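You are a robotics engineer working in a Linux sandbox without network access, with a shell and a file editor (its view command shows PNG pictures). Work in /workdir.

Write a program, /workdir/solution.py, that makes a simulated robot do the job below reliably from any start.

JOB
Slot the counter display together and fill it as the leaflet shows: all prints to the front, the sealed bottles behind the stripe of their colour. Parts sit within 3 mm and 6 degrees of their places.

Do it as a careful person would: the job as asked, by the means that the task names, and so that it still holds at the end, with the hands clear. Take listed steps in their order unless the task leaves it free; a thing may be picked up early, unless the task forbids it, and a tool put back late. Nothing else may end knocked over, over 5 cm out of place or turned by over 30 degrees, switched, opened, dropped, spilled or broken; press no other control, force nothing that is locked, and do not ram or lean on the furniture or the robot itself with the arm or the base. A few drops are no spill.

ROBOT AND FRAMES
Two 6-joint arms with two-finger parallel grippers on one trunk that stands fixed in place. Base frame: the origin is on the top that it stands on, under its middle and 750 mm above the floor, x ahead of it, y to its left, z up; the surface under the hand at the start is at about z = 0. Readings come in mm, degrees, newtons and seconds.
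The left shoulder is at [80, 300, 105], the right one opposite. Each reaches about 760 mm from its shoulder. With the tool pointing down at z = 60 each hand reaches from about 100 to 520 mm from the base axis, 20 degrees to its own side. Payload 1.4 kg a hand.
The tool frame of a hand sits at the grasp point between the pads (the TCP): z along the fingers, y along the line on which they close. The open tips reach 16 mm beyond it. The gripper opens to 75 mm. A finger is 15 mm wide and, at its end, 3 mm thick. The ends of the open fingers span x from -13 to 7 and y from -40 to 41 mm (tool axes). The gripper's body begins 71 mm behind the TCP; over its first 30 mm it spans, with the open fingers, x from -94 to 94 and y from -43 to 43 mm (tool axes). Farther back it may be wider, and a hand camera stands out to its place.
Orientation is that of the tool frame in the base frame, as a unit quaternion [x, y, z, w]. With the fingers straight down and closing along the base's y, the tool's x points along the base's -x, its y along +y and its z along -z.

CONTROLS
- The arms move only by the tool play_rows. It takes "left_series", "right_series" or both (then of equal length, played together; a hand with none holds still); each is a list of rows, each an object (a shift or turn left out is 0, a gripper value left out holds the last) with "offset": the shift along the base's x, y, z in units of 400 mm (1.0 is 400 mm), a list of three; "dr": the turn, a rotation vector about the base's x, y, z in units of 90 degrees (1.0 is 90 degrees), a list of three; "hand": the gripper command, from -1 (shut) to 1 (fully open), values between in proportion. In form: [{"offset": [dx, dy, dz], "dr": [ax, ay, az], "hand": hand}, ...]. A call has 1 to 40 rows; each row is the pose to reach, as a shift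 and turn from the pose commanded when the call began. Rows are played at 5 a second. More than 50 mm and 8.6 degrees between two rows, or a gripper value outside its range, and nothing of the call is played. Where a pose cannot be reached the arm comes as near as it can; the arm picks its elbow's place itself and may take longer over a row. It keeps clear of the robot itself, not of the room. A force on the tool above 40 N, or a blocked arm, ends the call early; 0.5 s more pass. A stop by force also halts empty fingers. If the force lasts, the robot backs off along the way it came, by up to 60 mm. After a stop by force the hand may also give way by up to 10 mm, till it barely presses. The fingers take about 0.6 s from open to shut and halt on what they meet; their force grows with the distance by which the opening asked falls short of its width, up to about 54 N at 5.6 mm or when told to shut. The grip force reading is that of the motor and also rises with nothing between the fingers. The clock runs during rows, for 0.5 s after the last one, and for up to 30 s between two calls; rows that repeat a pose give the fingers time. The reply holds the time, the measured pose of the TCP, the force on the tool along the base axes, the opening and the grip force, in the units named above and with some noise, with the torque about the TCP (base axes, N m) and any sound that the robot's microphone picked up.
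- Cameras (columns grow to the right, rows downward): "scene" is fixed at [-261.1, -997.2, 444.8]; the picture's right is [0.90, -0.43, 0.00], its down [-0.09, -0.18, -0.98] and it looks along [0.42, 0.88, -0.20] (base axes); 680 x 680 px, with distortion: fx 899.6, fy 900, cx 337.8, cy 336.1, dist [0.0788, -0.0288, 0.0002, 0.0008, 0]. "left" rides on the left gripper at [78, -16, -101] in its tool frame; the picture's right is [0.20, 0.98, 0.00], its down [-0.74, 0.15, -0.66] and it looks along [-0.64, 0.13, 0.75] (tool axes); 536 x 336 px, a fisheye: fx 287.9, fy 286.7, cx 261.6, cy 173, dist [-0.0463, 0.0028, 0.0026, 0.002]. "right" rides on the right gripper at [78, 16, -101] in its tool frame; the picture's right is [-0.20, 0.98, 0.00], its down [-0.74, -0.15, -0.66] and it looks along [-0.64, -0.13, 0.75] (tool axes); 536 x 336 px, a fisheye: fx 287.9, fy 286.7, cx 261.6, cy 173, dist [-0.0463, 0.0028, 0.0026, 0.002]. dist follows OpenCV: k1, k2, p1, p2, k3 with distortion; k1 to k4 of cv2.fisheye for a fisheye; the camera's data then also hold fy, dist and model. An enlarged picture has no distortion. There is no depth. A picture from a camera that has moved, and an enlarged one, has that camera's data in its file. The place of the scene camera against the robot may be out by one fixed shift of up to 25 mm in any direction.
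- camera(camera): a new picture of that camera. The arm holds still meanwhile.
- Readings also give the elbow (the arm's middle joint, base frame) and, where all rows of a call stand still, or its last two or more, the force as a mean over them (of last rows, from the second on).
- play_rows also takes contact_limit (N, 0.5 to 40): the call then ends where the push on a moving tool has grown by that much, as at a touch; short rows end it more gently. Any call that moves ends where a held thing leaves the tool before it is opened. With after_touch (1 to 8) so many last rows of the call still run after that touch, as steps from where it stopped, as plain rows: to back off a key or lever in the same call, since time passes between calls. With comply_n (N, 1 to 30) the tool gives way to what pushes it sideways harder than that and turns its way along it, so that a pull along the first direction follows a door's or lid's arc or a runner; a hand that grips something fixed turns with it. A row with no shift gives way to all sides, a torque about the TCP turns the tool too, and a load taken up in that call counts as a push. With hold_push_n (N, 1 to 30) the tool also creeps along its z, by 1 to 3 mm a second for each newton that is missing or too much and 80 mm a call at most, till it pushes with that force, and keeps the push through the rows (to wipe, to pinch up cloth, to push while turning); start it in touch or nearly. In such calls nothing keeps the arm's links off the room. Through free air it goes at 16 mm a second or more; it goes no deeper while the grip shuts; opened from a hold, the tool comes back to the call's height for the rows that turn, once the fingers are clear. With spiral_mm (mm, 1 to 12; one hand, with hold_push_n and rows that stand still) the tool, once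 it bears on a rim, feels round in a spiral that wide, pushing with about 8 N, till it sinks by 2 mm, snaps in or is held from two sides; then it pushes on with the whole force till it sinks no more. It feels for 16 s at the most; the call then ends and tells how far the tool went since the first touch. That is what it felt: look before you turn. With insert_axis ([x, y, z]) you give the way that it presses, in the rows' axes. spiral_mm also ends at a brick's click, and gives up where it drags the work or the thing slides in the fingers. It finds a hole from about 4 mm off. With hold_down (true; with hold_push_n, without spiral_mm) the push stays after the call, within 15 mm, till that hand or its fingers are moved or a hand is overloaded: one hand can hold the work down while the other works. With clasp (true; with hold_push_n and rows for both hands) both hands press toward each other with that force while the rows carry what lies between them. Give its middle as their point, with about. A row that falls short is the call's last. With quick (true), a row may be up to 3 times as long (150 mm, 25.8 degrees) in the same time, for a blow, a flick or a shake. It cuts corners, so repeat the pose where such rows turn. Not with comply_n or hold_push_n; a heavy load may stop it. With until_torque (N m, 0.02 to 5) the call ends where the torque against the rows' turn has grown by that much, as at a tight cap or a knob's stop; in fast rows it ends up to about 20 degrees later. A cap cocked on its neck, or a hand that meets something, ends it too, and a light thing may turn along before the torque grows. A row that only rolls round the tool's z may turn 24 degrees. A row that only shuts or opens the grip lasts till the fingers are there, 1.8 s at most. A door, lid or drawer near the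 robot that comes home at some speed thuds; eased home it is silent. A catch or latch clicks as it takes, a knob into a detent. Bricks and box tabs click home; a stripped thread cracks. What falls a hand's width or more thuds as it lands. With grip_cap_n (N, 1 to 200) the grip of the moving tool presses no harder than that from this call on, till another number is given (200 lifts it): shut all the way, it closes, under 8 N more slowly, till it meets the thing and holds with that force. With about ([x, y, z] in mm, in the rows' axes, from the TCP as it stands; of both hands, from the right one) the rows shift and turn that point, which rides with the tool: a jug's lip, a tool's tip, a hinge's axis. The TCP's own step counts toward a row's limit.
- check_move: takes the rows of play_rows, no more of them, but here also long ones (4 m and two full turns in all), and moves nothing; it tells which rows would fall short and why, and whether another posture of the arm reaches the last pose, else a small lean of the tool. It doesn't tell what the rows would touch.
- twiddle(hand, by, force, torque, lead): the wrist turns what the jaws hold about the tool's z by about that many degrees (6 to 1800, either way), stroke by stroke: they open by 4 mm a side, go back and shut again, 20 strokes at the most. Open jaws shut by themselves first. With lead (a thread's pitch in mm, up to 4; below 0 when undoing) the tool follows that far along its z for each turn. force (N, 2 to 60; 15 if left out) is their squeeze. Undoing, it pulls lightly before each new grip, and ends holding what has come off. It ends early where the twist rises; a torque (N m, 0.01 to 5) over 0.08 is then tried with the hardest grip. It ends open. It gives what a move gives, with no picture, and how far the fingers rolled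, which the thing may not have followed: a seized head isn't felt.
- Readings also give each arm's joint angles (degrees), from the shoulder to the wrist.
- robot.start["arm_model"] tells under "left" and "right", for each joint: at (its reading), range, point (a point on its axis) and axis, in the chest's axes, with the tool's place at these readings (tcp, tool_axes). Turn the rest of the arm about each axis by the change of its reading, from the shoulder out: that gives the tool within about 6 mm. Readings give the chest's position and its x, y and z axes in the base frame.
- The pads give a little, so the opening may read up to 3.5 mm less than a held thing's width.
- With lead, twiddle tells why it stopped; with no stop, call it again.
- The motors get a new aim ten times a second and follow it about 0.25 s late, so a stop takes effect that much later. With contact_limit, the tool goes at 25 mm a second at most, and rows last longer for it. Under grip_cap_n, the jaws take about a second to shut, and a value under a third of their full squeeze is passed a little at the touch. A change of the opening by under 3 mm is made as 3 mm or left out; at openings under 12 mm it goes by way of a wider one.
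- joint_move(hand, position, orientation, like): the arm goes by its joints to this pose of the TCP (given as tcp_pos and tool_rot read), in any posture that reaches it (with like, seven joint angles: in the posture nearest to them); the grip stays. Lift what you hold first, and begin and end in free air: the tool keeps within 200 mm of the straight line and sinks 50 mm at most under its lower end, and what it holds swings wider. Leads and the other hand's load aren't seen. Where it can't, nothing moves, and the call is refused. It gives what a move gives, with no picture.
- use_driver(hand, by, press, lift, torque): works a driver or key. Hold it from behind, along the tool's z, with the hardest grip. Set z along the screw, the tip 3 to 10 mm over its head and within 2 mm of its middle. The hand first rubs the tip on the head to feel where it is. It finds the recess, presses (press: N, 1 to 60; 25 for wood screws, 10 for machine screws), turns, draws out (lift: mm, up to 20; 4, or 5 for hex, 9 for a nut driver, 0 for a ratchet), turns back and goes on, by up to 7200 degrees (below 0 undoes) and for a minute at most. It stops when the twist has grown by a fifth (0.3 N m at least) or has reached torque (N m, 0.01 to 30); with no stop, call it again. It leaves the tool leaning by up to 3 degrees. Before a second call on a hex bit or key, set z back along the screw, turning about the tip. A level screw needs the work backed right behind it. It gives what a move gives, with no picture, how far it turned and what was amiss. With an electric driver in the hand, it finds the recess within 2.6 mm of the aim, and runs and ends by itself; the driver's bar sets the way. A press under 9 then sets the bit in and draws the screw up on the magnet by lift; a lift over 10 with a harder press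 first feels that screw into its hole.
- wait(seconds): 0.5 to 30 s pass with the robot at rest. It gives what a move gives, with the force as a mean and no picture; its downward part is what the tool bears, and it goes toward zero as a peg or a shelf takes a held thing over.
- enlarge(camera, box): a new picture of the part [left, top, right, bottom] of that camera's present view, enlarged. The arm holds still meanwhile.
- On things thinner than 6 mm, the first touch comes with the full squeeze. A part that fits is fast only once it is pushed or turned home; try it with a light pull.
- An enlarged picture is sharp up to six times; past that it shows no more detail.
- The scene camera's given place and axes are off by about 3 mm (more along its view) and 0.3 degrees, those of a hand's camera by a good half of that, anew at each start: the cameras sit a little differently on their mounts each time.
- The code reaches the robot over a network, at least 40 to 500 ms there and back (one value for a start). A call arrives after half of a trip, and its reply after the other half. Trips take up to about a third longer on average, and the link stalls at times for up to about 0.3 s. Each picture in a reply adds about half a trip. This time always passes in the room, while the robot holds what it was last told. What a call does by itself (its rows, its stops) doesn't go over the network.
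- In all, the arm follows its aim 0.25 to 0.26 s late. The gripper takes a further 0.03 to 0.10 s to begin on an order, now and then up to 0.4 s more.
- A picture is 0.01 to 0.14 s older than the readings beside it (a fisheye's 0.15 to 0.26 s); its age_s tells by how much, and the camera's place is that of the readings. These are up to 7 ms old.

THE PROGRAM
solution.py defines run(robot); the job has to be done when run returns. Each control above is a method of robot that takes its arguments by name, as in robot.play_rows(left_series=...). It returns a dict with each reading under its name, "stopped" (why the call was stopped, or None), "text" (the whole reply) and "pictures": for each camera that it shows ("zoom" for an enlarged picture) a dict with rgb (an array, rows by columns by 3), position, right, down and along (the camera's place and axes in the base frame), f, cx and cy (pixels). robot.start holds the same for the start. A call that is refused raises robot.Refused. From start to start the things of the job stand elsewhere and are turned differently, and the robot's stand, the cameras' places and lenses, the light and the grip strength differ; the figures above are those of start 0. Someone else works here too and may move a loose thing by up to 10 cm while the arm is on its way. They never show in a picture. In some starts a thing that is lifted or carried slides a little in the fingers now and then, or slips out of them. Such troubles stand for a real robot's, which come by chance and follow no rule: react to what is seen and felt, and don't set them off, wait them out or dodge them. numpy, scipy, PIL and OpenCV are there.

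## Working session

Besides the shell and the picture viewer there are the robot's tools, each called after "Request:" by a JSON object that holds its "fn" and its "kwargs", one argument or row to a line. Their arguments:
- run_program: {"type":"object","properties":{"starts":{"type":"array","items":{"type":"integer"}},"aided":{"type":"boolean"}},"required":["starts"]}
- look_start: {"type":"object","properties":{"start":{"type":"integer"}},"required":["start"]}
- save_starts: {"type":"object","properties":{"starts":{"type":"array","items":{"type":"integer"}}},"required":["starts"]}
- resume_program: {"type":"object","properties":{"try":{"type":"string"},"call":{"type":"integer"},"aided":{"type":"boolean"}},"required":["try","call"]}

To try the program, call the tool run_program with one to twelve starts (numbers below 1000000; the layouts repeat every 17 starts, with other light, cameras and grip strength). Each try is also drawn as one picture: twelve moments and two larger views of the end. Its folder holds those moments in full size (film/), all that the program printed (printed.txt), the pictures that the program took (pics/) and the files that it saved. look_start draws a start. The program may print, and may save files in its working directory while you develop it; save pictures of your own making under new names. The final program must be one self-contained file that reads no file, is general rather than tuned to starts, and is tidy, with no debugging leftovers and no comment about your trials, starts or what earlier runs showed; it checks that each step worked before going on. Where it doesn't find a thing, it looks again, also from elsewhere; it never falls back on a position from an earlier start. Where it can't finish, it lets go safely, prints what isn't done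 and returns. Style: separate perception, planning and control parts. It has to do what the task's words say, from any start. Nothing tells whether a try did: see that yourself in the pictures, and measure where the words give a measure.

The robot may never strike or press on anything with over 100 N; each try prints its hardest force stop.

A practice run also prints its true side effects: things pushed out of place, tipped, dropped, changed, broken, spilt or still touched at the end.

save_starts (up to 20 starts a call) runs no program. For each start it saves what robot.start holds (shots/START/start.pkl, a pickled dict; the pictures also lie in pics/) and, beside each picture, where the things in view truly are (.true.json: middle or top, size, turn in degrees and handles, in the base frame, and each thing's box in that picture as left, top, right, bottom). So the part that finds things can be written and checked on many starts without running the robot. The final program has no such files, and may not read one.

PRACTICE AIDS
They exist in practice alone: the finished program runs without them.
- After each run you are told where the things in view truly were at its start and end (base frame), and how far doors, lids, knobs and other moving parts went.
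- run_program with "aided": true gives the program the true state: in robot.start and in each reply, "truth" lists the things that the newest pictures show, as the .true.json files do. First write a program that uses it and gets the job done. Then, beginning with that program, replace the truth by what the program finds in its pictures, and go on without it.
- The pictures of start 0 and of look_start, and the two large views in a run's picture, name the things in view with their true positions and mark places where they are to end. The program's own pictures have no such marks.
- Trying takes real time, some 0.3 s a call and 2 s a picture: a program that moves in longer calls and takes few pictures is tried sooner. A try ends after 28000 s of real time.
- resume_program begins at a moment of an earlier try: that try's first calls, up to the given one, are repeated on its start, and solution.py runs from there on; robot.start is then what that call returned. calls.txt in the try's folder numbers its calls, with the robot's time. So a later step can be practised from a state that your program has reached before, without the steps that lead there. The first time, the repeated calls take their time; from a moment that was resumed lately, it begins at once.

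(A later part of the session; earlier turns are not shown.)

```bash
cd /workdir && cat src/4_edges.py src/4b_bottles.py src/5_scene.py src/6a_kin.py; cat dev/lib.py
```

```text
class Edges:
    """Edge points of a shape, paired with the places where a picture shows them."""

    def __init__(self, view, shape, placed, scenery, reach):
        """Looks within reach pixels of where the edges are expected, with the shape so placed before the camera."""
        self.view = view
        expect = round_edges if isinstance(shape, Round) else sharp_edges
        points, tangents, outward, contrast, either_way, trust = expect(view, shape, placed, scenery)
        seen = apply(placed, points)
        pixels = view.project(seen)
        step = view.project(apply(placed, points + 0.2 * tangents)) - pixels
        length = np.linalg.norm(step, axis=1) / 0.2 * np.linalg.norm(seen, axis=1) / view.focal[0]
        normals = unit(step)[:, ::-1] * (-1, 1)
        normals *= np.sign(np.sum((view.project(apply(placed, points + 0.2 * outward)) - pixels) * normals, 1))[:, None]
        keep = length > 0.1

        self.points, self.normals = points[keep], normals[keep]
        self.trust = (trust * np.minimum(length, 1.0) ** 0.5)[keep]
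        place, strength = view.find_steps(pixels[keep], self.normals, unit(contrast[keep]), either_way[keep], reach)
        self.pixels = pixels[keep] + place[:, None] * self.normals
        self.weights = self.trust * np.clip((strength - 2) / 8, 0, 1)

    def errors(self, placed):
        """How far, in pixels, each point misses its edge."""
        return np.sum((self.view.project(apply(placed, self.points)) - self.pixels) * self.normals, 1)

    def equations(self, placed, scale):
        """Normal equations for a small move of the shape along its own axes; errors beyond scale count little."""
        errors = self.errors(placed)
        slope = np.column_stack([self.errors(placed @ shift(*axis * 0.01)) - errors for axis in (X, Y, Z)]) / 0.01
        slope = np.hstack([slope, np.radians(np.cross(self.points, slope))])
        weight = (self.weights / (1 + (errors / scale) ** 2) / (2 * scale)) ** 2
        return slope.T @ (slope * weight[:, None]), slope.T @ (weight * errors)

    def agreement(self, placed, within):
        """The share of the expected edges that the picture shows in their places."""
        good = (np.abs(self.errors(placed)) < within) & (self.weights > 0)
        return np.sum(good * self.trust ** 2) / (np.sum(self.trust ** 2) + 3)


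def sharp_edges(view, shape, placed, scenery):
    """The edge points of flat-faced solids that should show.

    With each come its tangent, its outer side, the colour gained toward that side, whether the colour may as well
    be lost, and how far to trust it.
    """
    points, across, crease, faces_eye = shape.outline(inverse(placed)[:3, 3])
    index = np.flatnonzero(faces_eye & view.shows(apply(placed, points)))
    seen = apply(placed, points[index])
    gap = (0.5 * shape.radii[index, None] + 0.5) * across[index] @ placed[:3, :3].T
    inside, outside = trace(unit(seen - gap), scenery), trace(unit(seen + gap), scenery)
    own = shape.planes[shape.owners[index]]
    keep = np.ones(len(index), bool)
    for side, (depth, _, _) in zip((-1, 1), (inside, outside)):
        met = apply(inverse(placed), unit(seen + side * gap) * np.minimum(depth, 1e4)[:, None])
        on_own = np.max(np.einsum("nfk,nk->nf", own[..., :3], met) + own[..., 3], axis=1) < 0.2
        keep &= (depth > np.linalg.norm(seen, axis=1) - 4) | on_own
    alike = np.abs(outside[1] - inside[1]).max(axis=1) < 1
    contrast = np.where(alike[:, None], inside[1], outside[1] * outside[2][:, None] - inside[1] * inside[2][:, None])
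    keep &= np.where(alike, crease[index] | (inside[2] != outside[2]), np.linalg.norm(contrast, axis=1) > 15)
    index, alike = index[keep], alike[keep]
    return points[index], shape.tangents[index], across[index], contrast[keep], alike, np.where(alike, 0.35, 1.0)


def round_edges(view, shape, placed, scenery):
    """The same for a round thing: its rings and flanks."""
    eye = inverse(placed)[:3, 3]
    bearing, rows = np.arctan2(eye[1], eye[0]), []

    def add(radius, height, angle, flank, contrast, trust):
        out = np.array([np.cos(bearing + angle), np.sin(bearing + angle), 0])
        around = np.cross(Z, out)
        tangent, outward = (Z, out) if flank else (around, Z if abs(angle) < np.radians(80) else out)
        rows.append(np.r_[radius * out + height * Z, tangent, outward, contrast, trust])

    for radius, height, (first, last), contrast, trust in shape.rings:
        for angle in np.radians(np.linspace(first, last, round((last - first) * radius / 130))):
            for side in (-1, 1):
                add(radius, height, side * angle, False, contrast, trust)
    for radius, (low, high), contrast, trust in shape.flanks:
        for height in np.arange(low, high, 2.5):
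            for side in (-1, 1):
                add(radius, height, side * np.arccos(min(radius / np.hypot(*eye[:2]), 1)), True, contrast, trust)
    rows = np.array(rows)
    rows = rows[in_sight(view, apply(placed, rows[:, :3]), [item for item in scenery if item[1] is not placed])]
    return rows[:, 0:3], rows[:, 3:6], rows[:, 6:9], rows[:, 9:12], np.zeros(len(rows), bool), rows[:, 12]


def in_sight(view, points, scenery):
    """Which points lie in the picture with nothing in front of them."""
    return view.shows(points) & (trace(unit(points), scenery)[0] > np.linalg.norm(points, axis=1) - 4)


def trace(directions, scenery):
    """Distance, expected colour and shade along rays from the camera, among (shape, pose) pairs."""
    distance = np.full(len(directions), np.inf)
    colour, shade = np.tile(np.array(TABLE, float), (len(directions), 1)), np.ones(len(directions))
    for shape, placed in scenery:
        origin, rays = inverse(placed)[:3, 3], directions @ placed[:3, :3]
        near = np.flatnonzero(np.linalg.norm(np.cross(shape.middle - origin, rays), axis=1) < shape.extent)
        if len(near):
            reach, solid, normal = shape.cast(origin, rays[near])
            nearer = reach < distance[near]
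            near = near[nearer]
            distance[near], colour[near] = reach[nearer], shape.colours[solid[nearer]]
            shade[near] = np.where(normal[nearer, 2] > 0.5, 1.0, 0.7)
    return distance, colour, shade


def fit(view, things, others, reaches):
    """Moves the things, within their play, till their edges lie on the picture's; others only hide them.

    Reaches are in degrees of view. Returns how well each thing agrees with the picture.
    """
    eye = inverse(view.pose)
    placed = {thing: eye @ thing.pose for thing in things}
    fixed = [(other.shape, eye @ other.pose) for other in others]
    index = {thing: slice(6 * k, 6 * k + 6) for k, thing in enumerate(things)}

    def frame(thing):
        if thing.carrier in placed:
            return placed[thing.carrier]
        return eye if thing.carrier is None else eye @ thing.carrier.pose

    for reach in reaches:
        reach = max(np.radians(reach) * view.focal[0], 2.0)
        scenery = fixed + [(thing.shape, placed[thing]) for thing in things]
        edges = {thing: Edges(view, thing.shape, placed[thing], scenery, reach) for thing in things}
        for _ in range(3):
            normal, right = np.zeros((6 * len(things),) * 2), np.zeros(6 * len(things))
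            for thing in things:
                own = index[thing]
                matrix, vector = edges[thing].equations(placed[thing], max(0.5, reach / 3.5))
                slope = np.zeros((6, len(right)))
                slope[:, own] = np.eye(6)
                if thing.carrier in placed:
                    slope[:, index[thing.carrier]] = -carried_motion(thing.home)
                slope /= thing.play[:, None]
                stray = six_of(inverse(frame(thing) @ thing.home) @ placed[thing]) / thing.play
                normal += slope.T @ slope
                right += slope.T @ stray
                normal[own, own] += matrix
                right[own] += vector
            step = -np.linalg.solve(normal, right)
            placed = {thing: placed[thing] @ small_pose(step[index[thing]]) for thing in things}
    for thing in things:
        thing.offset = inverse(frame(thing)) @ placed[thing]
    within = max(0.8, np.radians(0.1) * view.focal[0])
    return {thing: edges[thing].agreement(placed[thing], within) for thing in things}


def carried_motion(offset):
    """The matrix that turns a small move of a carrier into that of a thing at this offset on it."""
    back = offset[:3, :3].T
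    matrix = np.zeros((6, 6))
    matrix[:3, :3] = matrix[3:, 3:] = back
    matrix[:3, 3:] = back @ np.radians(np.cross(np.eye(3), offset[:3, 3])).T
    return matrix


def search(view, things, others, xs, ys, yaws):
    """Finds where on the table the first thing, with those that it carries, looks most like the picture."""
    eye, root = inverse(view.pose), things[0]
    parts = [(thing.shape, inverse(root.pose) @ thing.pose) for thing in things]
    hiding = [(other.shape, eye @ other.pose) for other in others]
    low, high = root.shape.corners.min(axis=0) - 12, root.shape.corners.max(axis=0) + 12
    spacing = np.sqrt(np.prod((high - low)[:2]) / 1400)
    ground = np.mgrid[low[0]:high[0]:spacing, low[1]:high[1]:spacing, 0:1].reshape(3, -1).T
    ground[:, :2] += np.random.default_rng(0).uniform(-0.5, 0.5, (len(ground), 2)) * spacing

    def best_near(x, y, yaw, span, step):
        placed = eye @ flat_pose(x, y, yaw)
        points = apply(placed, ground)
        rays = unit(points)
        depth, colour, shade = trace(rays, [(shape, placed @ offset) for shape, offset in parts])
        points = np.where(np.isfinite(depth)[:, None], rays * np.minimum(depth, 1e4)[:, None], points)
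        shown = np.isinf(trace(rays, hiding)[0]) & view.shows(points)
        if shown.mean() < 0.3:
            return -1.0, x, y, yaw
        moves = np.mgrid[-span:span + 0.1:step, -span:span + 0.1:step, 0:1].reshape(3, -1).T
        found = np.sqrt(view.sample(view.project(points[shown] + (moves @ eye[:3, :3].T)[:, None])))
        wanted = np.sqrt(colour * shade[:, None])[shown]
        found = unit((found - found.mean(axis=1, keepdims=True)).reshape(len(moves), -1))
        scores = found @ unit((wanted - wanted.mean(axis=0)).ravel()) * min(1.0, shown.mean() / 0.6) ** 0.5
        return (scores.max(), *(moves[scores.argmax(), :2] + (x, y)), yaw)

    coarse = sorted((best_near(x, y, yaw, 20, 8) for x in np.arange(xs[0] + 20, xs[1] + 20, 48)
                     for y in np.arange(ys[0] + 20, ys[1] + 20, 48) for yaw in yaws), reverse=True)
    score, x, y, yaw = max(best_near(x, y, yaw + more, 6, 2) for _, x, y, yaw in coarse[:4] for more in range(-6, 7, 2))
    return flat_pose(x, y, yaw), score


def hues(colours):
    """Two numbers for a colour whatever its brightness: red against green, and yellow against blue."""
    colours = np.asarray(colours, np.float32)
    return colours @ np.float32([[1, 0.5], [-1, 0.5], [0, -1]]) / (colours.mean(axis=-1, keepdims=True) + 3)


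def bottle_likeness(view, white, places):
    """For each kind: how much the picture looks like such a bottle standing at each place. And how much of it shows."""
    toward = unit((view.pose[:3, 3] - places) * (1, 1, 0))[:, None]
    eye, picture = inverse(view.pose), hues(view.smooth * np.float32(150 / white))
    hidden = np.zeros(picture.shape[:2], np.uint8)
    for solid in view.fingers.shape.solids:
        corners = apply(eye @ view.fingers.pose, solid.corners)
        points = np.linspace(corners[:, None] + 0 * corners, corners[None] + 0 * corners[:, None], 6).reshape(-1, 3)
        cv2.fillConvexPoly(hidden, cv2.convexHull(view.project(points[points[:, 2] > 5]).astype(np.int32)), 1)

    def sight(radius, heights, angles):
        angle, height = np.reshape(np.meshgrid(np.radians(angles), heights), (2, -1, 1))
        points = places[:, None] + radius * (np.cos(angle) * toward + np.sin(angle) * np.cross(Z, toward)) + height * Z
        points = apply(eye, points)
        pixels = view.project(points)
        return view.sample(pixels, picture), view.shows(points) & (view.sample(pixels, hidden) == 0)

    def match(part, colour, spread):
        return np.mean(part[1] * np.exp(-0.5 * np.sum((part[0] - hues(colour)) ** 2, axis=-1) / spread ** 2), axis=1)

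    button, collar = sight(6.5, (102, 109, 115), (-50, 0, 50, 180)), sight(10.5, (79, 85, 91), (-45, 0, 45))
    band, paper = sight(LABEL_RADIUS, (47, 51), (-50, -25, 0, 25, 50)), sight(LABEL_RADIUS, (30, 39), (-50, -25, 0, 25, 50))
    body = sight(18, (60,), (-70, -35, 0, 35, 70))
    shown = np.mean([part[1].mean(axis=1) for part in (button, collar, band, paper)], axis=0)
    plain = match(paper, (100, 100, 100), 0.12) * (0.5 + 0.5 * match(body, LIQUID, 0.25))
    likeness = {}
    for kind, (stripe, cap) in BOTTLE_COLOURS.items():
        sprayer = (match(button, cap, 0.11) + match(collar, cap, 0.13)) / 2
        likeness[kind] = 0.4 * sprayer + 0.6 * (sprayer * match(band, stripe, 0.18) * plain) ** (1 / 2)
    return likeness, shown


def spot_bottles(views, white, xs, ys):
    """Places (score, kind, x, y) where the pictures show a standing bottle, the likeliest first."""
    grid = np.mgrid[xs[0]:xs[1]:2.5, ys[0]:ys[1]:2.5, 2:3][..., 0]
    places = grid.reshape(3, -1).T
    found = [bottle_likeness(view, white, places) for view in views]
    shown = np.maximum(sum(shown for _, shown in found), 0.5 + 0.35 * len(views))
    peaks = []
    for kind in BOTTLE_COLOURS:
        score = (sum(likeness[kind] for likeness, _ in found) / shown).reshape(grid.shape[1:]).astype(np.float32)
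        score = cv2.GaussianBlur(score, (0, 0), 0.7)
        for i, j in np.argwhere((score == cv2.dilate(score, np.ones((9, 9)))) & (score > 0.12)):
            peaks.append((score[i, j], kind, *grid[:2, i, j]))
    spots = []
    for peak in sorted(peaks, reverse=True):
        if all(np.hypot(peak[2] - x, peak[3] - y) > 34 for _, _, x, y in spots):
            spots.append(peak)
    return spots


def read_print(view, bottle, others):
    """By how much a bottle is to be turned about its axis for its word to lie on the picture's; and the misfit."""
    placed = inverse(view.pose) @ bottle.pose
    eye = inverse(placed)[:3, 3]
    angles = np.degrees(np.arctan2(eye[1], eye[0])) + np.arange(-58, 59.0)
    around = LABEL_RADIUS * np.stack([np.cos(np.radians(angles)), np.sin(np.radians(angles)), 0 * angles], -1)
    points = apply(placed, around + np.arange(26, 42, 0.5)[:, None, None] * Z)
    shown = in_sight(view, points[-8], [(other.shape, inverse(view.pose) @ other.pose) for other in others])
    if shown.sum() < 60:
        return 0.0, 1.0
    light = view.sample(view.project(points), view.rgb).mean(axis=-1)
    paper = cv2.blur(cv2.dilate(np.percentile(light, 90, axis=0)[None], np.ones((1, 9))), (15, 1))[0]
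    ink = (1 - light[-15:].mean(axis=0) / (paper + 1))[shown]
    word = np.array(list(PRINTS[bottle.kind]), float) * 0.8 / 9
    turns = np.arange(-90, 90, 0.5)
    wanted = np.interp(wrap(angles[shown] - turns[:, None], 180), np.arange(-60.5, 60, 3), word)
    misfit = np.var(wanted - ink, axis=1) + 0.3 * np.mean(wanted + 0.05 - ink, axis=1) ** 2
    return turns[misfit.argmin()], misfit.min() / misfit[np.abs(wrap(turns - turns[misfit.argmin()], 180)) > 8].min()


FINE, COARSE = (1.2, 0.7, 0.4, 0.25, 0.2), (3.0, 2.2, 1.5, 1.0, 0.7, 0.4, 0.25, 0.2)
IN_RACK, IN_HAND = (2, 0.3, 0.1, 1.5, 0.1, 0.3), (1, 0.25, 1, 0.3, 0.7, 0.3)
STANDING = (5, 5, 2.5, 0.5, 0.5, 1)


class Scene:
    """The things of the job, each where it was last seen."""

    def __init__(self, grippers):
        self.base, self.rack, self.boards = Thing("base", base_shape()), Thing("rack", rack_shape()), kit()
        self.bottles, self.grippers, self.white = [], grippers, np.array(WHITE, float)
        for board in self.boards.values():
            board.put(self.rack, board.in_rack, IN_RACK)

    def parts(self):
        return list(self.boards.values()) + self.bottles

    def on(self, carrier):
        """A thing and the parts that it carries."""
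        return [carrier] + [part for part in self.parts() if part.carrier is carrier]

    def update(self, view, things, reaches=FINE):
        """Fits the things to a picture. Returns how well each agrees with it."""
        others = [thing for thing in self.grippers + [self.base, self.rack] + self.parts() if thing not in things]
        for thing in things:
            if thing.carrier is None:
                thing.home = thing.offset
        return fit(view, things, others, reaches)

    def note_white(self, view):
        """Takes the colour of white things in this light from the base's tiles."""
        tiles = [(x, y, TILE_TOP) for x in (-30, -15, 15, 30) for y in (-PITCH, 0, PITCH)]
        pixels = view.project(apply(inverse(view.pose) @ self.base.pose, tiles))
        self.white = np.median(view.sample(pixels[None])[0], axis=0)

    def loose_spots(self, views, xs, ys):
        """Places (score, kind, x, y) outside the display where bottles seem to stand."""
        spots = spot_bottles(views, self.white, xs, ys)
        return [spot for spot in spots if np.abs(apply(inverse(self.base.pose), (*spot[2:], 0))).max() > 95]

    def note_bottles(self, views):
        """Replaces the bottles outside the display with those that the pictures show."""
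        self.bottles[:] = [bottle for bottle in self.bottles if bottle.carrier is not None]
        x, y = self.base.pose[:2, 3]
        for score, kind, *place in self.loose_spots(views, (x - 180, x + 280), (y - 30, y + 400)):
            if score > 0.18 and sum(bottle.kind == kind for bottle in self.bottles) < 2:
                self.bottles.append(Bottle(kind))
                self.bottles[-1].put(None, flat_pose(*place, 0, 2), STANDING)

    def note_print(self, view, bottle):
        """Turns a bottle about its axis as its print shows. Returns whether the print could be read."""
        others = [thing for thing in self.grippers + self.parts() if thing is not bottle]
        by, doubt = read_print(view, bottle, others)
        if doubt < 0.65:
            bottle.home, bottle.offset = bottle.home @ flat_pose(0, 0, by), bottle.offset @ flat_pose(0, 0, by)
        return doubt < 0.65


# ======================================================================================
# Planning
# ======================================================================================

JOINTS = [0, 1, 3, 4, 5, 6]


class Kinematics:
    """An arm's joints, and how its true tool and camera lie against their readings."""

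    # How far these errors may go: the joints' zeros, their bending, the camera's mount, the tool's place at rest.
    SPREADS = np.r_[[2.0] * 6, 0.3, 0.3, 1.0, 1.0, [1.7] * 3, [0.2] * 3, [4.0] * 3]

    def __init__(self, start, side):
        model, chest = start["arm_model"][side], np.round(start["chest position"])
        self.rest, self.limits = np.array(model["at"])[JOINTS], np.array(model["range"])[JOINTS]
        self.points, self.axes = np.array(model["point"])[JOINTS] + chest, unit(np.array(model["axis"])[JOINTS])
        self.tool = pose(Rotation.from_matrix(np.transpose(model["tool_axes"])).as_matrix(), model["tcp"] + chest)
        self.set_errors(np.zeros(len(self.SPREADS)))

    def set_errors(self, errors):
        self.errors = errors
        self.mount_error = small_pose(errors[10:16])
        self.displacement = shift(*errors[16:] + (self.tool - self.forward(self.rest + self.misreading(self.rest)))[:3, 3])

    def chain(self, angles):
        """The tool's pose, and a point and the direction of each joint's axis."""
        link, points, axes = np.eye(4), [], []
        for point, axis, angle in zip(self.points, self.axes, angles - self.rest):
            points.append(apply(link, point))
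            axes.append(link[:3, :3] @ axis)
            rotation = turn(axis * angle)
            link = link @ pose(rotation, point - rotation @ point)
        return link @ self.tool, np.array(points), np.array(axes)

    def forward(self, angles):
        return self.chain(angles)[0]

    def jacobian(self, angles, tip=np.eye(4)):
        tool, points, axes = self.chain(angles)
        tool = tool @ tip
        return tool, np.vstack([np.radians(np.cross(axes, tool[:3, 3] - points)).T, axes.T])

    def solve(self, goal, angles, tip=np.eye(4)):
        """The readings at which the tool truly is at the goal or, where a limit forbids that, leans least about tip."""
        low, high = self.limits[:, 0] + (2.5, 2.5, 30, 2.5, 2.5, 2.5), self.limits[:, 1] - 2.5
        angles, weights = np.clip(angles, low, high), np.array([1, 1, 1, 0.1, 0.1, 0.1])
        goal, misreading = inverse(self.displacement) @ goal @ tip, self.misreading(angles)
        for _ in range(40):
            tool, slope = self.jacobian(angles + misreading, tip)
            error, slope = difference(goal, tool) * weights, slope * weights[:, None]
            step = np.linalg.lstsq(slope, error, rcond=None)[0]
            held = (angles >= high) & (step > 0) | (angles <= low) & (step < 0)
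            if held.any():
                step = np.linalg.lstsq(slope * ~held, error, rcond=None)[0]
            longest = np.abs(step).max()
            angles = np.clip(angles + step * 12 / max(longest, 12), low, high)
            if longest < 0.02:
                break
            if longest > 0.5:
                misreading = self.misreading(angles)
        return angles

    def reached(self, goal, angles):
        """The true pose that the tool takes when it is sent to the goal."""
        return self.true_forward(self.solve(goal, angles))

    def weight_torques(self, angles):
        tool, points, axes = self.chain(angles)
        centres = np.array([points[1:3].mean(axis=0), points[2:4].mean(axis=0), points[4], points[5],
                            apply(tool, (-10, 0, -95))])
        weights = np.outer([1.4, 1.0, 0.45, 0.4, 0.65], -9.8e-3 * Z)
        return np.array([np.cross(centres[k - 1:] - points[k], weights[k - 1:]).sum(axis=0) @ axes[k] for k in range(1, 5)])

    def misreading(self, angles):
        """True joint angles less the read ones."""
        return self.errors[:6] + np.r_[0, self.errors[6:10] * self.weight_torques(angles), 0]

    def true_forward(self, angles):
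        return self.displacement @ self.forward(angles + self.misreading(angles))

    def true_tool(self, angles, read):
        return self.true_forward(angles) @ inverse(self.forward(angles)) @ read

    def true_camera(self, angles, read):
        return self.true_tool(angles, read) @ self.mount_error


def calibrate(kinematics, sightings, known=()):
    """Fits the arm's errors so that the things seen stand level on the table, each in one place.

    A sighting holds the joint angles, the camera's read pose, a thing, and that thing's pose before the camera.
    The places of the known things are kept; those of the others are fitted too.
    """
    free = list(dict.fromkeys(thing for _, _, thing, _ in sightings if thing not in known))
    count = len(kinematics.SPREADS)

    def residuals(x):
        kinematics.set_errors(x[:count])
        for thing, place in zip(free, x[count:].reshape(-1, 3)):
            thing.home = thing.offset = flat_pose(*place)
        misses = [difference(thing.pose @ inverse(seen), kinematics.true_camera(angles, read))
                  for angles, read, thing, seen in sightings]
        return np.r_[np.ravel(np.array(misses) / (1, 1, 1, 0.3, 0.3, 0.3)), x[:count] / kinematics.SPREADS]

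    start = np.concatenate([kinematics.errors] + [(*thing.pose[:2, 3], yaw_of(thing.pose)) for thing in free])
    return residuals(least_squares(residuals, start, loss="soft_l1", f_scale=2.0, max_nfev=12).x)[:-count]
import glob,os,sys,json,pickle
def load_src(g, upto='9'):
    for f in sorted(glob.glob('/workdir/src/*.py')):
        if os.path.basename(f)[0]<=upto: exec(compile(open(f).read(),f,'exec'),g)
load_src(globals())
sys.path.append('/workdir'); from mont import mont
np.set_printoptions(precision=2,suppress=True,linewidth=200)
def rundir(r): return sorted(glob.glob(f'/workdir/runs/{r}'))[-1]
def log_of(r): return pickle.load(open(rundir(r)+'/log.pkl','rb'))
_PM={}
def pic_of(r,n,log=None):
    if r not in _PM:
        fs=[f for f in sorted(glob.glob(rundir(r)+'/pics/*.png'),key=lambda f:int(os.path.basename(f).split('_')[0])) if not os.path.basename(f).startswith('000')]
        ns=[e[1] for e in log_of(r) if e[0] in('camera','enlarge')]
        _PM[r]=dict(zip(ns,fs[-len(ns):]))
    f=_PM[r][n]; d=json.load(open(f[:-4]+'.json')); d['rgb']=cv2.imread(f)[...,::-1].copy(); return d
def bright(v,sc=1):
    im=np.clip(255*(v.rgb[...,::-1]/255)**.7,0,255).astype(np.uint8)
    return cv2.resize(im,None,fx=sc,fy=sc,interpolation=cv2.INTER_CUBIC)
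def dots(im,px,col,sc=1,r=4):
    for a,c in zip(px,col if isinstance(col,list) else [col]*len(px)):
        if np.all(np.abs(a)<5000): cv2.circle(im,tuple(((a+.5)*sc*4-2).astype(int)),r,c,-1,cv2.LINE_AA,2)
_S={}
def shape_of(s):
    if not _S:
        _S.update({k:b.shape for k,b in kit().items()}); _S['base']=base_shape(); _S['rack']=rack_shape()
    if s['name']=='gripper': return gripper_shape(s['opening'])
    if s['name'] not in _S: _S[s['name']]=Bottle(s['name'].split()[0]).shape
    return _S[s['name']]
def rebuild(states,others):
    T={}
    for s in states:
        t=Thing(s['name'],shape_of(s)); t.home,t.offset,t.play=s['home'],s['offset'],s['play']; T[s['name']+str(len(T))]=(t,s)
    for t,s in T.values():
        if s['carrier']:
            c=[u for u,q in T.values() if q['name']==s['carrier']]
            if c: t.carrier=c[0]
            else: t.carrier=Thing(s['carrier'],None); t.carrier.offset=s['pose']@inverse(s['offset'])
    O=[]
    for s in others:
        t=Thing(s['name'],shape_of(s)); t.offset=s['pose']; O.append(t)
    return [t for t,s in T.values()],O
def overlay(v,things,others,sc=1):
    im=bright(v,sc); eye=inverse(v.pose); P={t:eye@t.pose for t in things+others}; scn=[(t.shape,P[t]) for t in things+others]
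    for t in things:
        e=Edges(v,t.shape,P[t],scn,max(2,np.radians(.25)*v.focal[0])); er=e.errors(eye@t.pose); w=max(0.8,np.radians(.1)*v.focal[0])
        dots(im,v.project(apply(eye@t.pose,e.points)),[(0,255,0) if abs(a)<w and b>0 else (0,0,255) for a,b in zip(er,e.weights)],sc,int(3+sc))
    return im
def fit_at(r,n,which='after',log=None):
    e=[e for e in (log or log_of(r)) if e[0]=='fit' and e[1]==n]; e=e[-1] if which=='after' else e[0]
    v=View(pic_of(r,n)); v.pose=e[2]['camera']; return (v,*rebuild(e[2][which],e[2]['others']),e)
def plot(curves,xl,yl,title='',size=260,grid=.5):
    im=np.full((size,size,3),255,np.uint8); f=lambda x,y:np.c_[(np.array(x)-xl[0])/(xl[1]-xl[0])*size,(yl[1]-np.array(y))/(yl[1]-yl[0])*size].round().astype(np.int32)
    for g in np.arange(-100,100)*grid:
        for p in (f([g,g],yl),f(xl,[g,g])): cv2.polylines(im,[p],False,(150,)*3 if g==0 else (225,)*3)
    for (x,y),c in zip(curves,[(200,0,0),(0,0,200),(0,140,0),(0,140,200),(160,0,160),(0,0,0)]*9):
        p=f(x,y); cv2.polylines(im,[p],False,c,1,cv2.LINE_AA)
        for a in p: cv2.circle(im,tuple(a),2,c,-1)
    cv2.putText(im,title,(5,15),0,.5,(0,0,0)); cv2.rectangle(im,(0,0),(size-1,size-1),(0,0,0)); return im
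if __name__=='__main__':
    r=sys.argv[1]; sc=float(sys.argv[2]); L=log_of(r); ims=[]
    for n in sys.argv[3:]:
        v,T,O,e=fit_at(r,int(n),log=L); im=overlay(v,T,O,sc); cv2.putText(im,n,(5,18),0,.6,(0,255,255),2); ims.append(im)
    mont('/workdir/v/a.png',ims,min(len(ims),max(1,int(1700//ims[0].shape[1]))),ims[0].shape[1])
```

Request:
{"fn": "resume_program", "kwargs": {
  "try": "013_start1",
  "call": 232
}}

```text
start 1: the program ran to its end; ended at 769 s after 249 calls; force stops 0; side effects: none; picture: runs/016_start1/film.png
truly, at the start (base frame, mm): price ticket middle [234.0, 40.0, 24.0], turned -90.0 degrees; short divider middle [266.0, 40.0, 33.0], turned -90.0 degrees; short divider middle [300.0, 40.0, 33.0], turned -90.0 degrees; long divider middle [335.0, 40.0, 33.0], turned -90.0 degrees; striped front board middle [369.0, 40.0, 34.0], turned -90.0 degrees; sloped side board middle [403.0, 40.0, 51.0], turned -90.0 degrees; sloped side board middle [437.0, 40.0, 51.0], turned -90.0 degrees; tall sign board middle [474.0, 40.0, 101.0], turned -90.0 degrees; sealed lemon spray middle [413.0, 478.0, 64.0], turned -5.0 degrees; sealed mint spray middle [282.0, 489.0, 64.0], turned 45.0 degrees; sealed rose spray middle [396.0, 405.0, 64.0], turned 89.0 degrees; sealed lemon spray middle [322.0, 411.0, 64.0], turned -25.0 degrees; sealed mint spray middle [411.0, 326.0, 60.0], turned 114.0 degrees; sealed rose spray middle [348.0, 483.0, 64.0], turned -115.0 degrees; dust cap middle [395.0, -248.0, 112.0], turned 40.0 degrees; black spray button middle [395.0, -248.0, 113.0], slid to -0.0 (shut 0.0, open 6.0)
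truly, at the end (base frame, mm): price ticket middle [233.0, 40.0, 24.0], turned -90.0 degrees; short divider middle [293.0, 217.0, 37.0], turned 0.0 degrees; short divider middle [293.0, 262.0, 37.0], turned 0.0 degrees; long divider middle [292.0, 240.0, 37.0], turned -90.0 degrees; striped front board middle [247.0, 240.0, 38.0], turned -90.0 degrees; sloped side board middle [293.0, 308.0, 55.0], turned 0.0 degrees; sloped side board middle [293.0, 172.0, 55.0], turned 0.0 degrees; tall sign board middle [338.0, 240.0, 105.0], turned -90.0 degrees; sealed lemon spray middle [269.0, 285.0, 80.0], turned 0.0 degrees; sealed mint spray middle [314.0, 238.0, 80.0], turned 0.0 degrees; sealed rose spray middle [313.0, 195.0, 80.0], turned 0.0 degrees; sealed lemon spray middle [314.0, 284.0, 80.0], turned -2.0 degrees; sealed mint spray middle [270.0, 240.0, 80.0], turned 179.0 degrees; sealed rose spray middle [269.0, 195.0, 80.0], turned -180.0 degrees; board rack middle [351.0, 40.0, 13.0], turned -90.0 degrees; dust cap middle [395.0, -248.0, 112.0], turned 40.0 degrees
truly, parts that move: black spray button slides from 0 (shut) to 6 (open) mm: -0 at the start, -0 to -0 on the way, -0 at the end
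n=reply[self.side + "_tcp_pos"],
              ~~~~~~~~~~~~~~~~~~~~~^^^^^^^^^^^^^^^^^^^^^^^^^^^^^^^^^^^^^^^^^^^^^^^^^^^^^^^^
                                    orientation=reply[self.side + "_tool_rot"]))
                                    ^^^^^^^^^^^^^^^^^^^^^^^^^^^^^^^^^^^^^^^^^^^
  File "solution.py", line 1266, in call
    r = getattr(s._r, name)(**kw)
    return self._answer()
           ~~~~~~~~~~~~^^
Refused: it found no way there; nothing moved
```

```bash
cd /workdir && grep -n "STEP\|STOPPED\|NOTE\|END" runs/016_start1/trace.txt | cut -c1-220; sed -n '/STEP 14/,$p' runs/016_start1/trace.txt | cut -c1-220 | head -40
```

```text
1:STEP 8 put the rose bottle into the back row call 232 t 375.2
67:STEP 9 put the mint bottle into the back row call 275 t 445.2
119:STEP 10 put the lemon bottle into the back row call 305 t 492.1
177:STEP 11 put the rose bottle into the front row call 341 t 545.9
230:STEP 12 put the mint bottle into the front row call 372 t 595.6
286:STEP 13 put the lemon bottle into the front row call 406 t 649.5
343:STEP 14 fit the sign call 441 t 705.0
377:STEP 15 fit the price ticket call 467 t 753.3
378:  NOTE 468 left hand out of reach, approached as far as the arm can row 6 (row 6: the arm would meet the other arm; short by 12.0 mm and 0.0 degrees)
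380:  NOTE 470 left hand out of reach, approached as far as the arm can row 1 (row 1: the arm would meet the other arm; short by 22.0 mm and 1.0 degrees)
383:  NOTE 473 left hand out of reach, approached as far as the arm can row 1 (row 1: the arm would meet the other arm; short by 12.0 mm and 0.0 degrees)
385:  NOTE 475 left hand out of reach, approached as far as the arm can row 1 (row 1: the arm would meet the other arm; short by 35.0 mm and 2.0 degrees)
388:  NOTE 478 left hand out of reach, approached as far as the arm can row 1 (row 1: the arm would meet the other arm; short by 13.0 mm and 1.0 degrees)
390:  NOTE 480 left hand out of reach, approached as far as the arm can row 1 (row 1: the arm would meet the other arm; short by 34.0 mm and 2.0 degrees)
423:END call 481 t 768.1 cpu 34.968738198
STEP 14 fit the sign call 441 t 705.0
  move 442 l [368. 376. 152.] miss [-1.3  0.8  2.3  5.6 -9.9  5.5] dq [-0.1 -0.4 -0.1  0.2  0.3  0.3] sag [-0.4 -0.1 -0.5  0.1 -0.2 -0.5]
  move 443 r [360. 196. 234.] miss [-1.7 -2.1 -6.7 -1.1  0.9 -0.4] dq [ 0.1 -0.2  0.9  0.5  0.4  0.2] sag [ 0.1  0.2  0.4 -0.5  0.3  0.4]
  fit 444 base [289.8 243.4  -1.5   0.4   0.4  -0.7] base 0.61 lsb 0.47 rsb 0.77 ld 0.00 lsd 0.38 rsd 0.00 fb 0.37 sign 0.73
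    at [ 5.5 21.8 62.9  5.5 21.5 65.6] rot [-0.4 -1.2 -0.1] hand [  42.8    0.7  159.1 -103.3    0.2 -147.3] F [ 0.3 -1.6 -1. ]
  move 445 r [351. 198. 212.] miss [  0.   -0.9 -18.6  -2.1   1.5  -0.1] dq [-0.   1.1  0.7  0.8  0.2 -0. ] sag [ 0.1  0.2  0.4 -0.5  0.3  0.4]
  move 446 r [352. 199. 225.] miss [ 1.3  0.2 -5.6 -0.4  0.4 -0.3] dq [-0.1  0.4  0.3 -0.2  0.1  0.1] sag [ 0.2 -0.3  0.  -1.   0.2  0.5]
  move 447 r [353. 198. 228.] miss [ 1.5 -0.4 -2.7 -0.2  0.3 -0.5] dq [-0.1  0.1  0.3 -0.2  0.2  0.3] sag [ 0.2 -0.5 -0.1 -0.9  0.1  0.4]
  fit 448 base [290.1 243.5  -1.2   0.4   0.2  -0.7] base 0.70 lsb 0.42 rsb 0.66 ld 0.00 lsd 0.69 rsd 0.72 fb 0.85 sign 0.79
    at [ 1.1 14.9 58.4  1.1 14.5 58.8] rot [-0.3 -0.2 -0.2] hand [ 42.4   1.3 159.2 103.   -0.1 147.2] F [ 0.  -0.3 -2.5]
  move 449 r [351. 198. 229.] miss [ 0.3 -0.5 -2.9 -0.2  0.4  0. ] dq [-0.1  0.1  0.3 -0.2 -0.2  0.1] sag [ 0.2 -0.5 -0.1 -0.9  0.1  0.4]
  move 450 r [352. 198. 229.] miss [ 0.4 -0.6 -2.6 -0.2  0.2 -0. ] dq [-0.1  0.1  0.3 -0.1 -0.1  0.1] sag [ 0.2 -0.6 -0.3 -0.8  0.2  0.3]
  move 451 r [351. 198. 229.] miss [ 0.3 -0.5 -2.4 -0.2  0.3 -0.1] dq [-0.1  0.   0.3 -0.1 -0.   0.1] sag [ 0.3 -0.7 -0.5 -0.7  0.2  0.2]
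  fit 452 base [290.2 243.5  -1.2   0.5   0.2  -0.7] base 0.75 lsb 0.42 rsb 0.60 ld 0.00 lsd 0.75 rsd 0.58 fb 0.80 sign 0.59
    at [ 0.8 14.3 59.1  0.8 13.5 59.9] rot [-0.6 -0.4 -0.4] hand [ 43.    0.2 159.1 103.3  -0.4 147.4] F [ 1.3  0.5 -2.6]
  move 453 r [341. 199. 215.] miss [ 0.5  0.6 -1.7 -0.2  0.1 -0.1] dq [ 0.   0.3 -0.2  0.2  0.2  0. ] sag [ 0.3 -0.7 -0.5 -0.7  0.2  0.2]
  fit 454 base [289.9 243.6  -1.1   0.4   0.3  -0.8] base 0.75 lsb 0.41 rsb 0.82 ld 0.00 lsd 0.79 rsd 0.08 fb 0.85 sign 0.73
    at [-0.2  4.6 45.  -0.2  4.4 45.3] rot [ 0.1 -0.1 -0.1] hand [  43.     0.5  159.1 -103.3    0.2 -147.4] F [5.  4.6 1.7]
  move 455 r [337. 198. 212.] miss [ 0.5  0.  -0.8 -0.1  0.1 -0.1] dq [-0.   0.1 -0.2  0.2  0.1  0.1] sag [ 0.3 -0.7 -0.5 -0.7  0.2  0.2]
  move 456 r [337. 198. 212.] miss [ 0.8 -0.4 -1.1 -0.1  0.2 -0. ] dq [-0.1  0.2 -0.1  0.2 -0.   0.1] sag [ 0.3 -0.7 -0.4 -0.8  0.2  0.2]
  move 457 r [337. 198. 212.] miss [ 0.3  0.2 -0.8 -0.1  0.2 -0.1] dq [-0.   0.2 -0.2  0.2  0.   0.1] sag [ 0.4 -0.8 -0.3 -0.9  0.2  0.1]
  fit 458 base [290.  243.5  -1.1   0.5   0.2  -0.8] base 0.77 lsb 0.42 rsb 0.47 ld 0.00 lsd 0.22 rsd 0.00 fb 0.81 sign 0.31
    at [ 0.1 -0.  42.2  0.1 -0.2 42.7] rot [-0.2 -0.2 -0.1] hand [  43.1    0.4  159.1 -103.4    0.2 -147.3] F [ 1.5  1.9 -1. ]
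  move 459 r [336. 199. 200.] miss [-0.2  1.   1.   0.2  0.  -0.1] dq [ 0.1  0.  -0.1 -0.2  0.1  0.2] sag [ 0.4 -0.8 -0.3 -0.9  0.2  0.1]
  fit 460 base [290.  243.5  -1.3   0.5   0.2  -0.7] base 0.74 lsb 0.42 rsb 0.47 ld 0.00 lsd 0.27 rsd 0.00 fb 0.81 sign 0.46
    at [-1.6 -0.3 31.5 -1.6 -0.4 31.1] rot [-0.   0.1 -0.1] hand [ 43.2   0.7 159.1 103.4  -0.1 147.2] F [3.6 4.1 0.3]
  move 461 r [334. 199. 174.] miss [-2.5  0.8  9.5  0.7 -0.3  0.2] dq [ 0.2 -0.8 -0.3  0.3  0.1  0.2] sag [ 0.4 -0.8 -0.3 -0.9  0.2  0.1]
  fit 462 base [290.1 243.6  -1.1   0.5   0.2  -0.7] base 0.69 lsb 0.59 rsb 0.24 ld 0.00 lsd 0.27 rsd 0.00 fb 0.81 sign 0.68
    at [-2.6 -1.8  5.7 -2.6 -1.9  3.9] rot [-0.1  0.8 -0. ] hand [  42.8   -0.5  159.2 -103.1    0.5 -147.1] F [-0.9 -0.4  1.4]
  move 463 r [333. 200. 174.] miss [-2.6  0.9  4.4  0.6  0.1  0. ] dq [ 0.2 -0.6  0.4 -0.7  0.1  0.5] sag [ 0.4 -0.8 -0.3 -0.9  0.2  0.1]
  grip 464 r 15.2 [-1.  -2.8 -0.7]
  move 465 r [335. -49. 223.] miss [ 1.6  1.3  6.1  0.5 -1.5 -0.1] dq [ 0.2 -0.7 -0.1 -1.2  0.4  0.3] sag [ 0.4 -0.8 -0.3 -0.9  0.2  0.1]
  fit 466 base [289.5 243.8  -1.4   0.4   0.3  -0.9] base 0.59 lsb 0.56 rsb 0.47 ld 0.00 lsd 0.03 rsd 0.00 fb 0.76 sign 0.52 rb 0.11 mb 0.00 rb 0.00 lb 0.19 mb 0.19 lb 0.29
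  move 467 l [181. 185. 178.] miss [ 2.  -0.6  3.5 -4.3 -4.2  0.2] dq [-0.3  0.  -0.9  0.3  0.1 -0.3] sag [-0.4 -0.1 -0.5  0.1 -0.2 -0.5]
STEP 15 fit the price ticket call 467 t 753.3
  NOTE 468 left hand out of reach, approached as far as the arm can row 6 (row 6: the arm would meet the other arm; short by 12.0 mm and 0.0 degrees)
  move 469 l [232.  47. 172.] miss [-0.3  9.1  2.  -3.1 -2.7 -0.2] dq [-0.5 -1.7  1.7  0.1  0.3 -0.8] sag [-0.4 -0.1 -0.5  0.1 -0.2 -0.5]
  NOTE 470 left hand out of reach, approached as far as the arm can row 1 (row 1: the arm would meet the other arm; short by 22.0 mm and 1.0 degrees)
  move 471 l [232.  45. 165.] miss [ 0.5  7.4 59.7 -3.  -0.6 -0.5] dq [ -1.1  -3.2 -10.   10.3  -1.1  -1.5] sag [-0.4 -0.1 -0.5  0.1 -0.2 -0.5]
  fit 472 rack [348.7  34.8   3.2  -1.1  -0.2  -0.7] rack 0.56 pt 0.69
```

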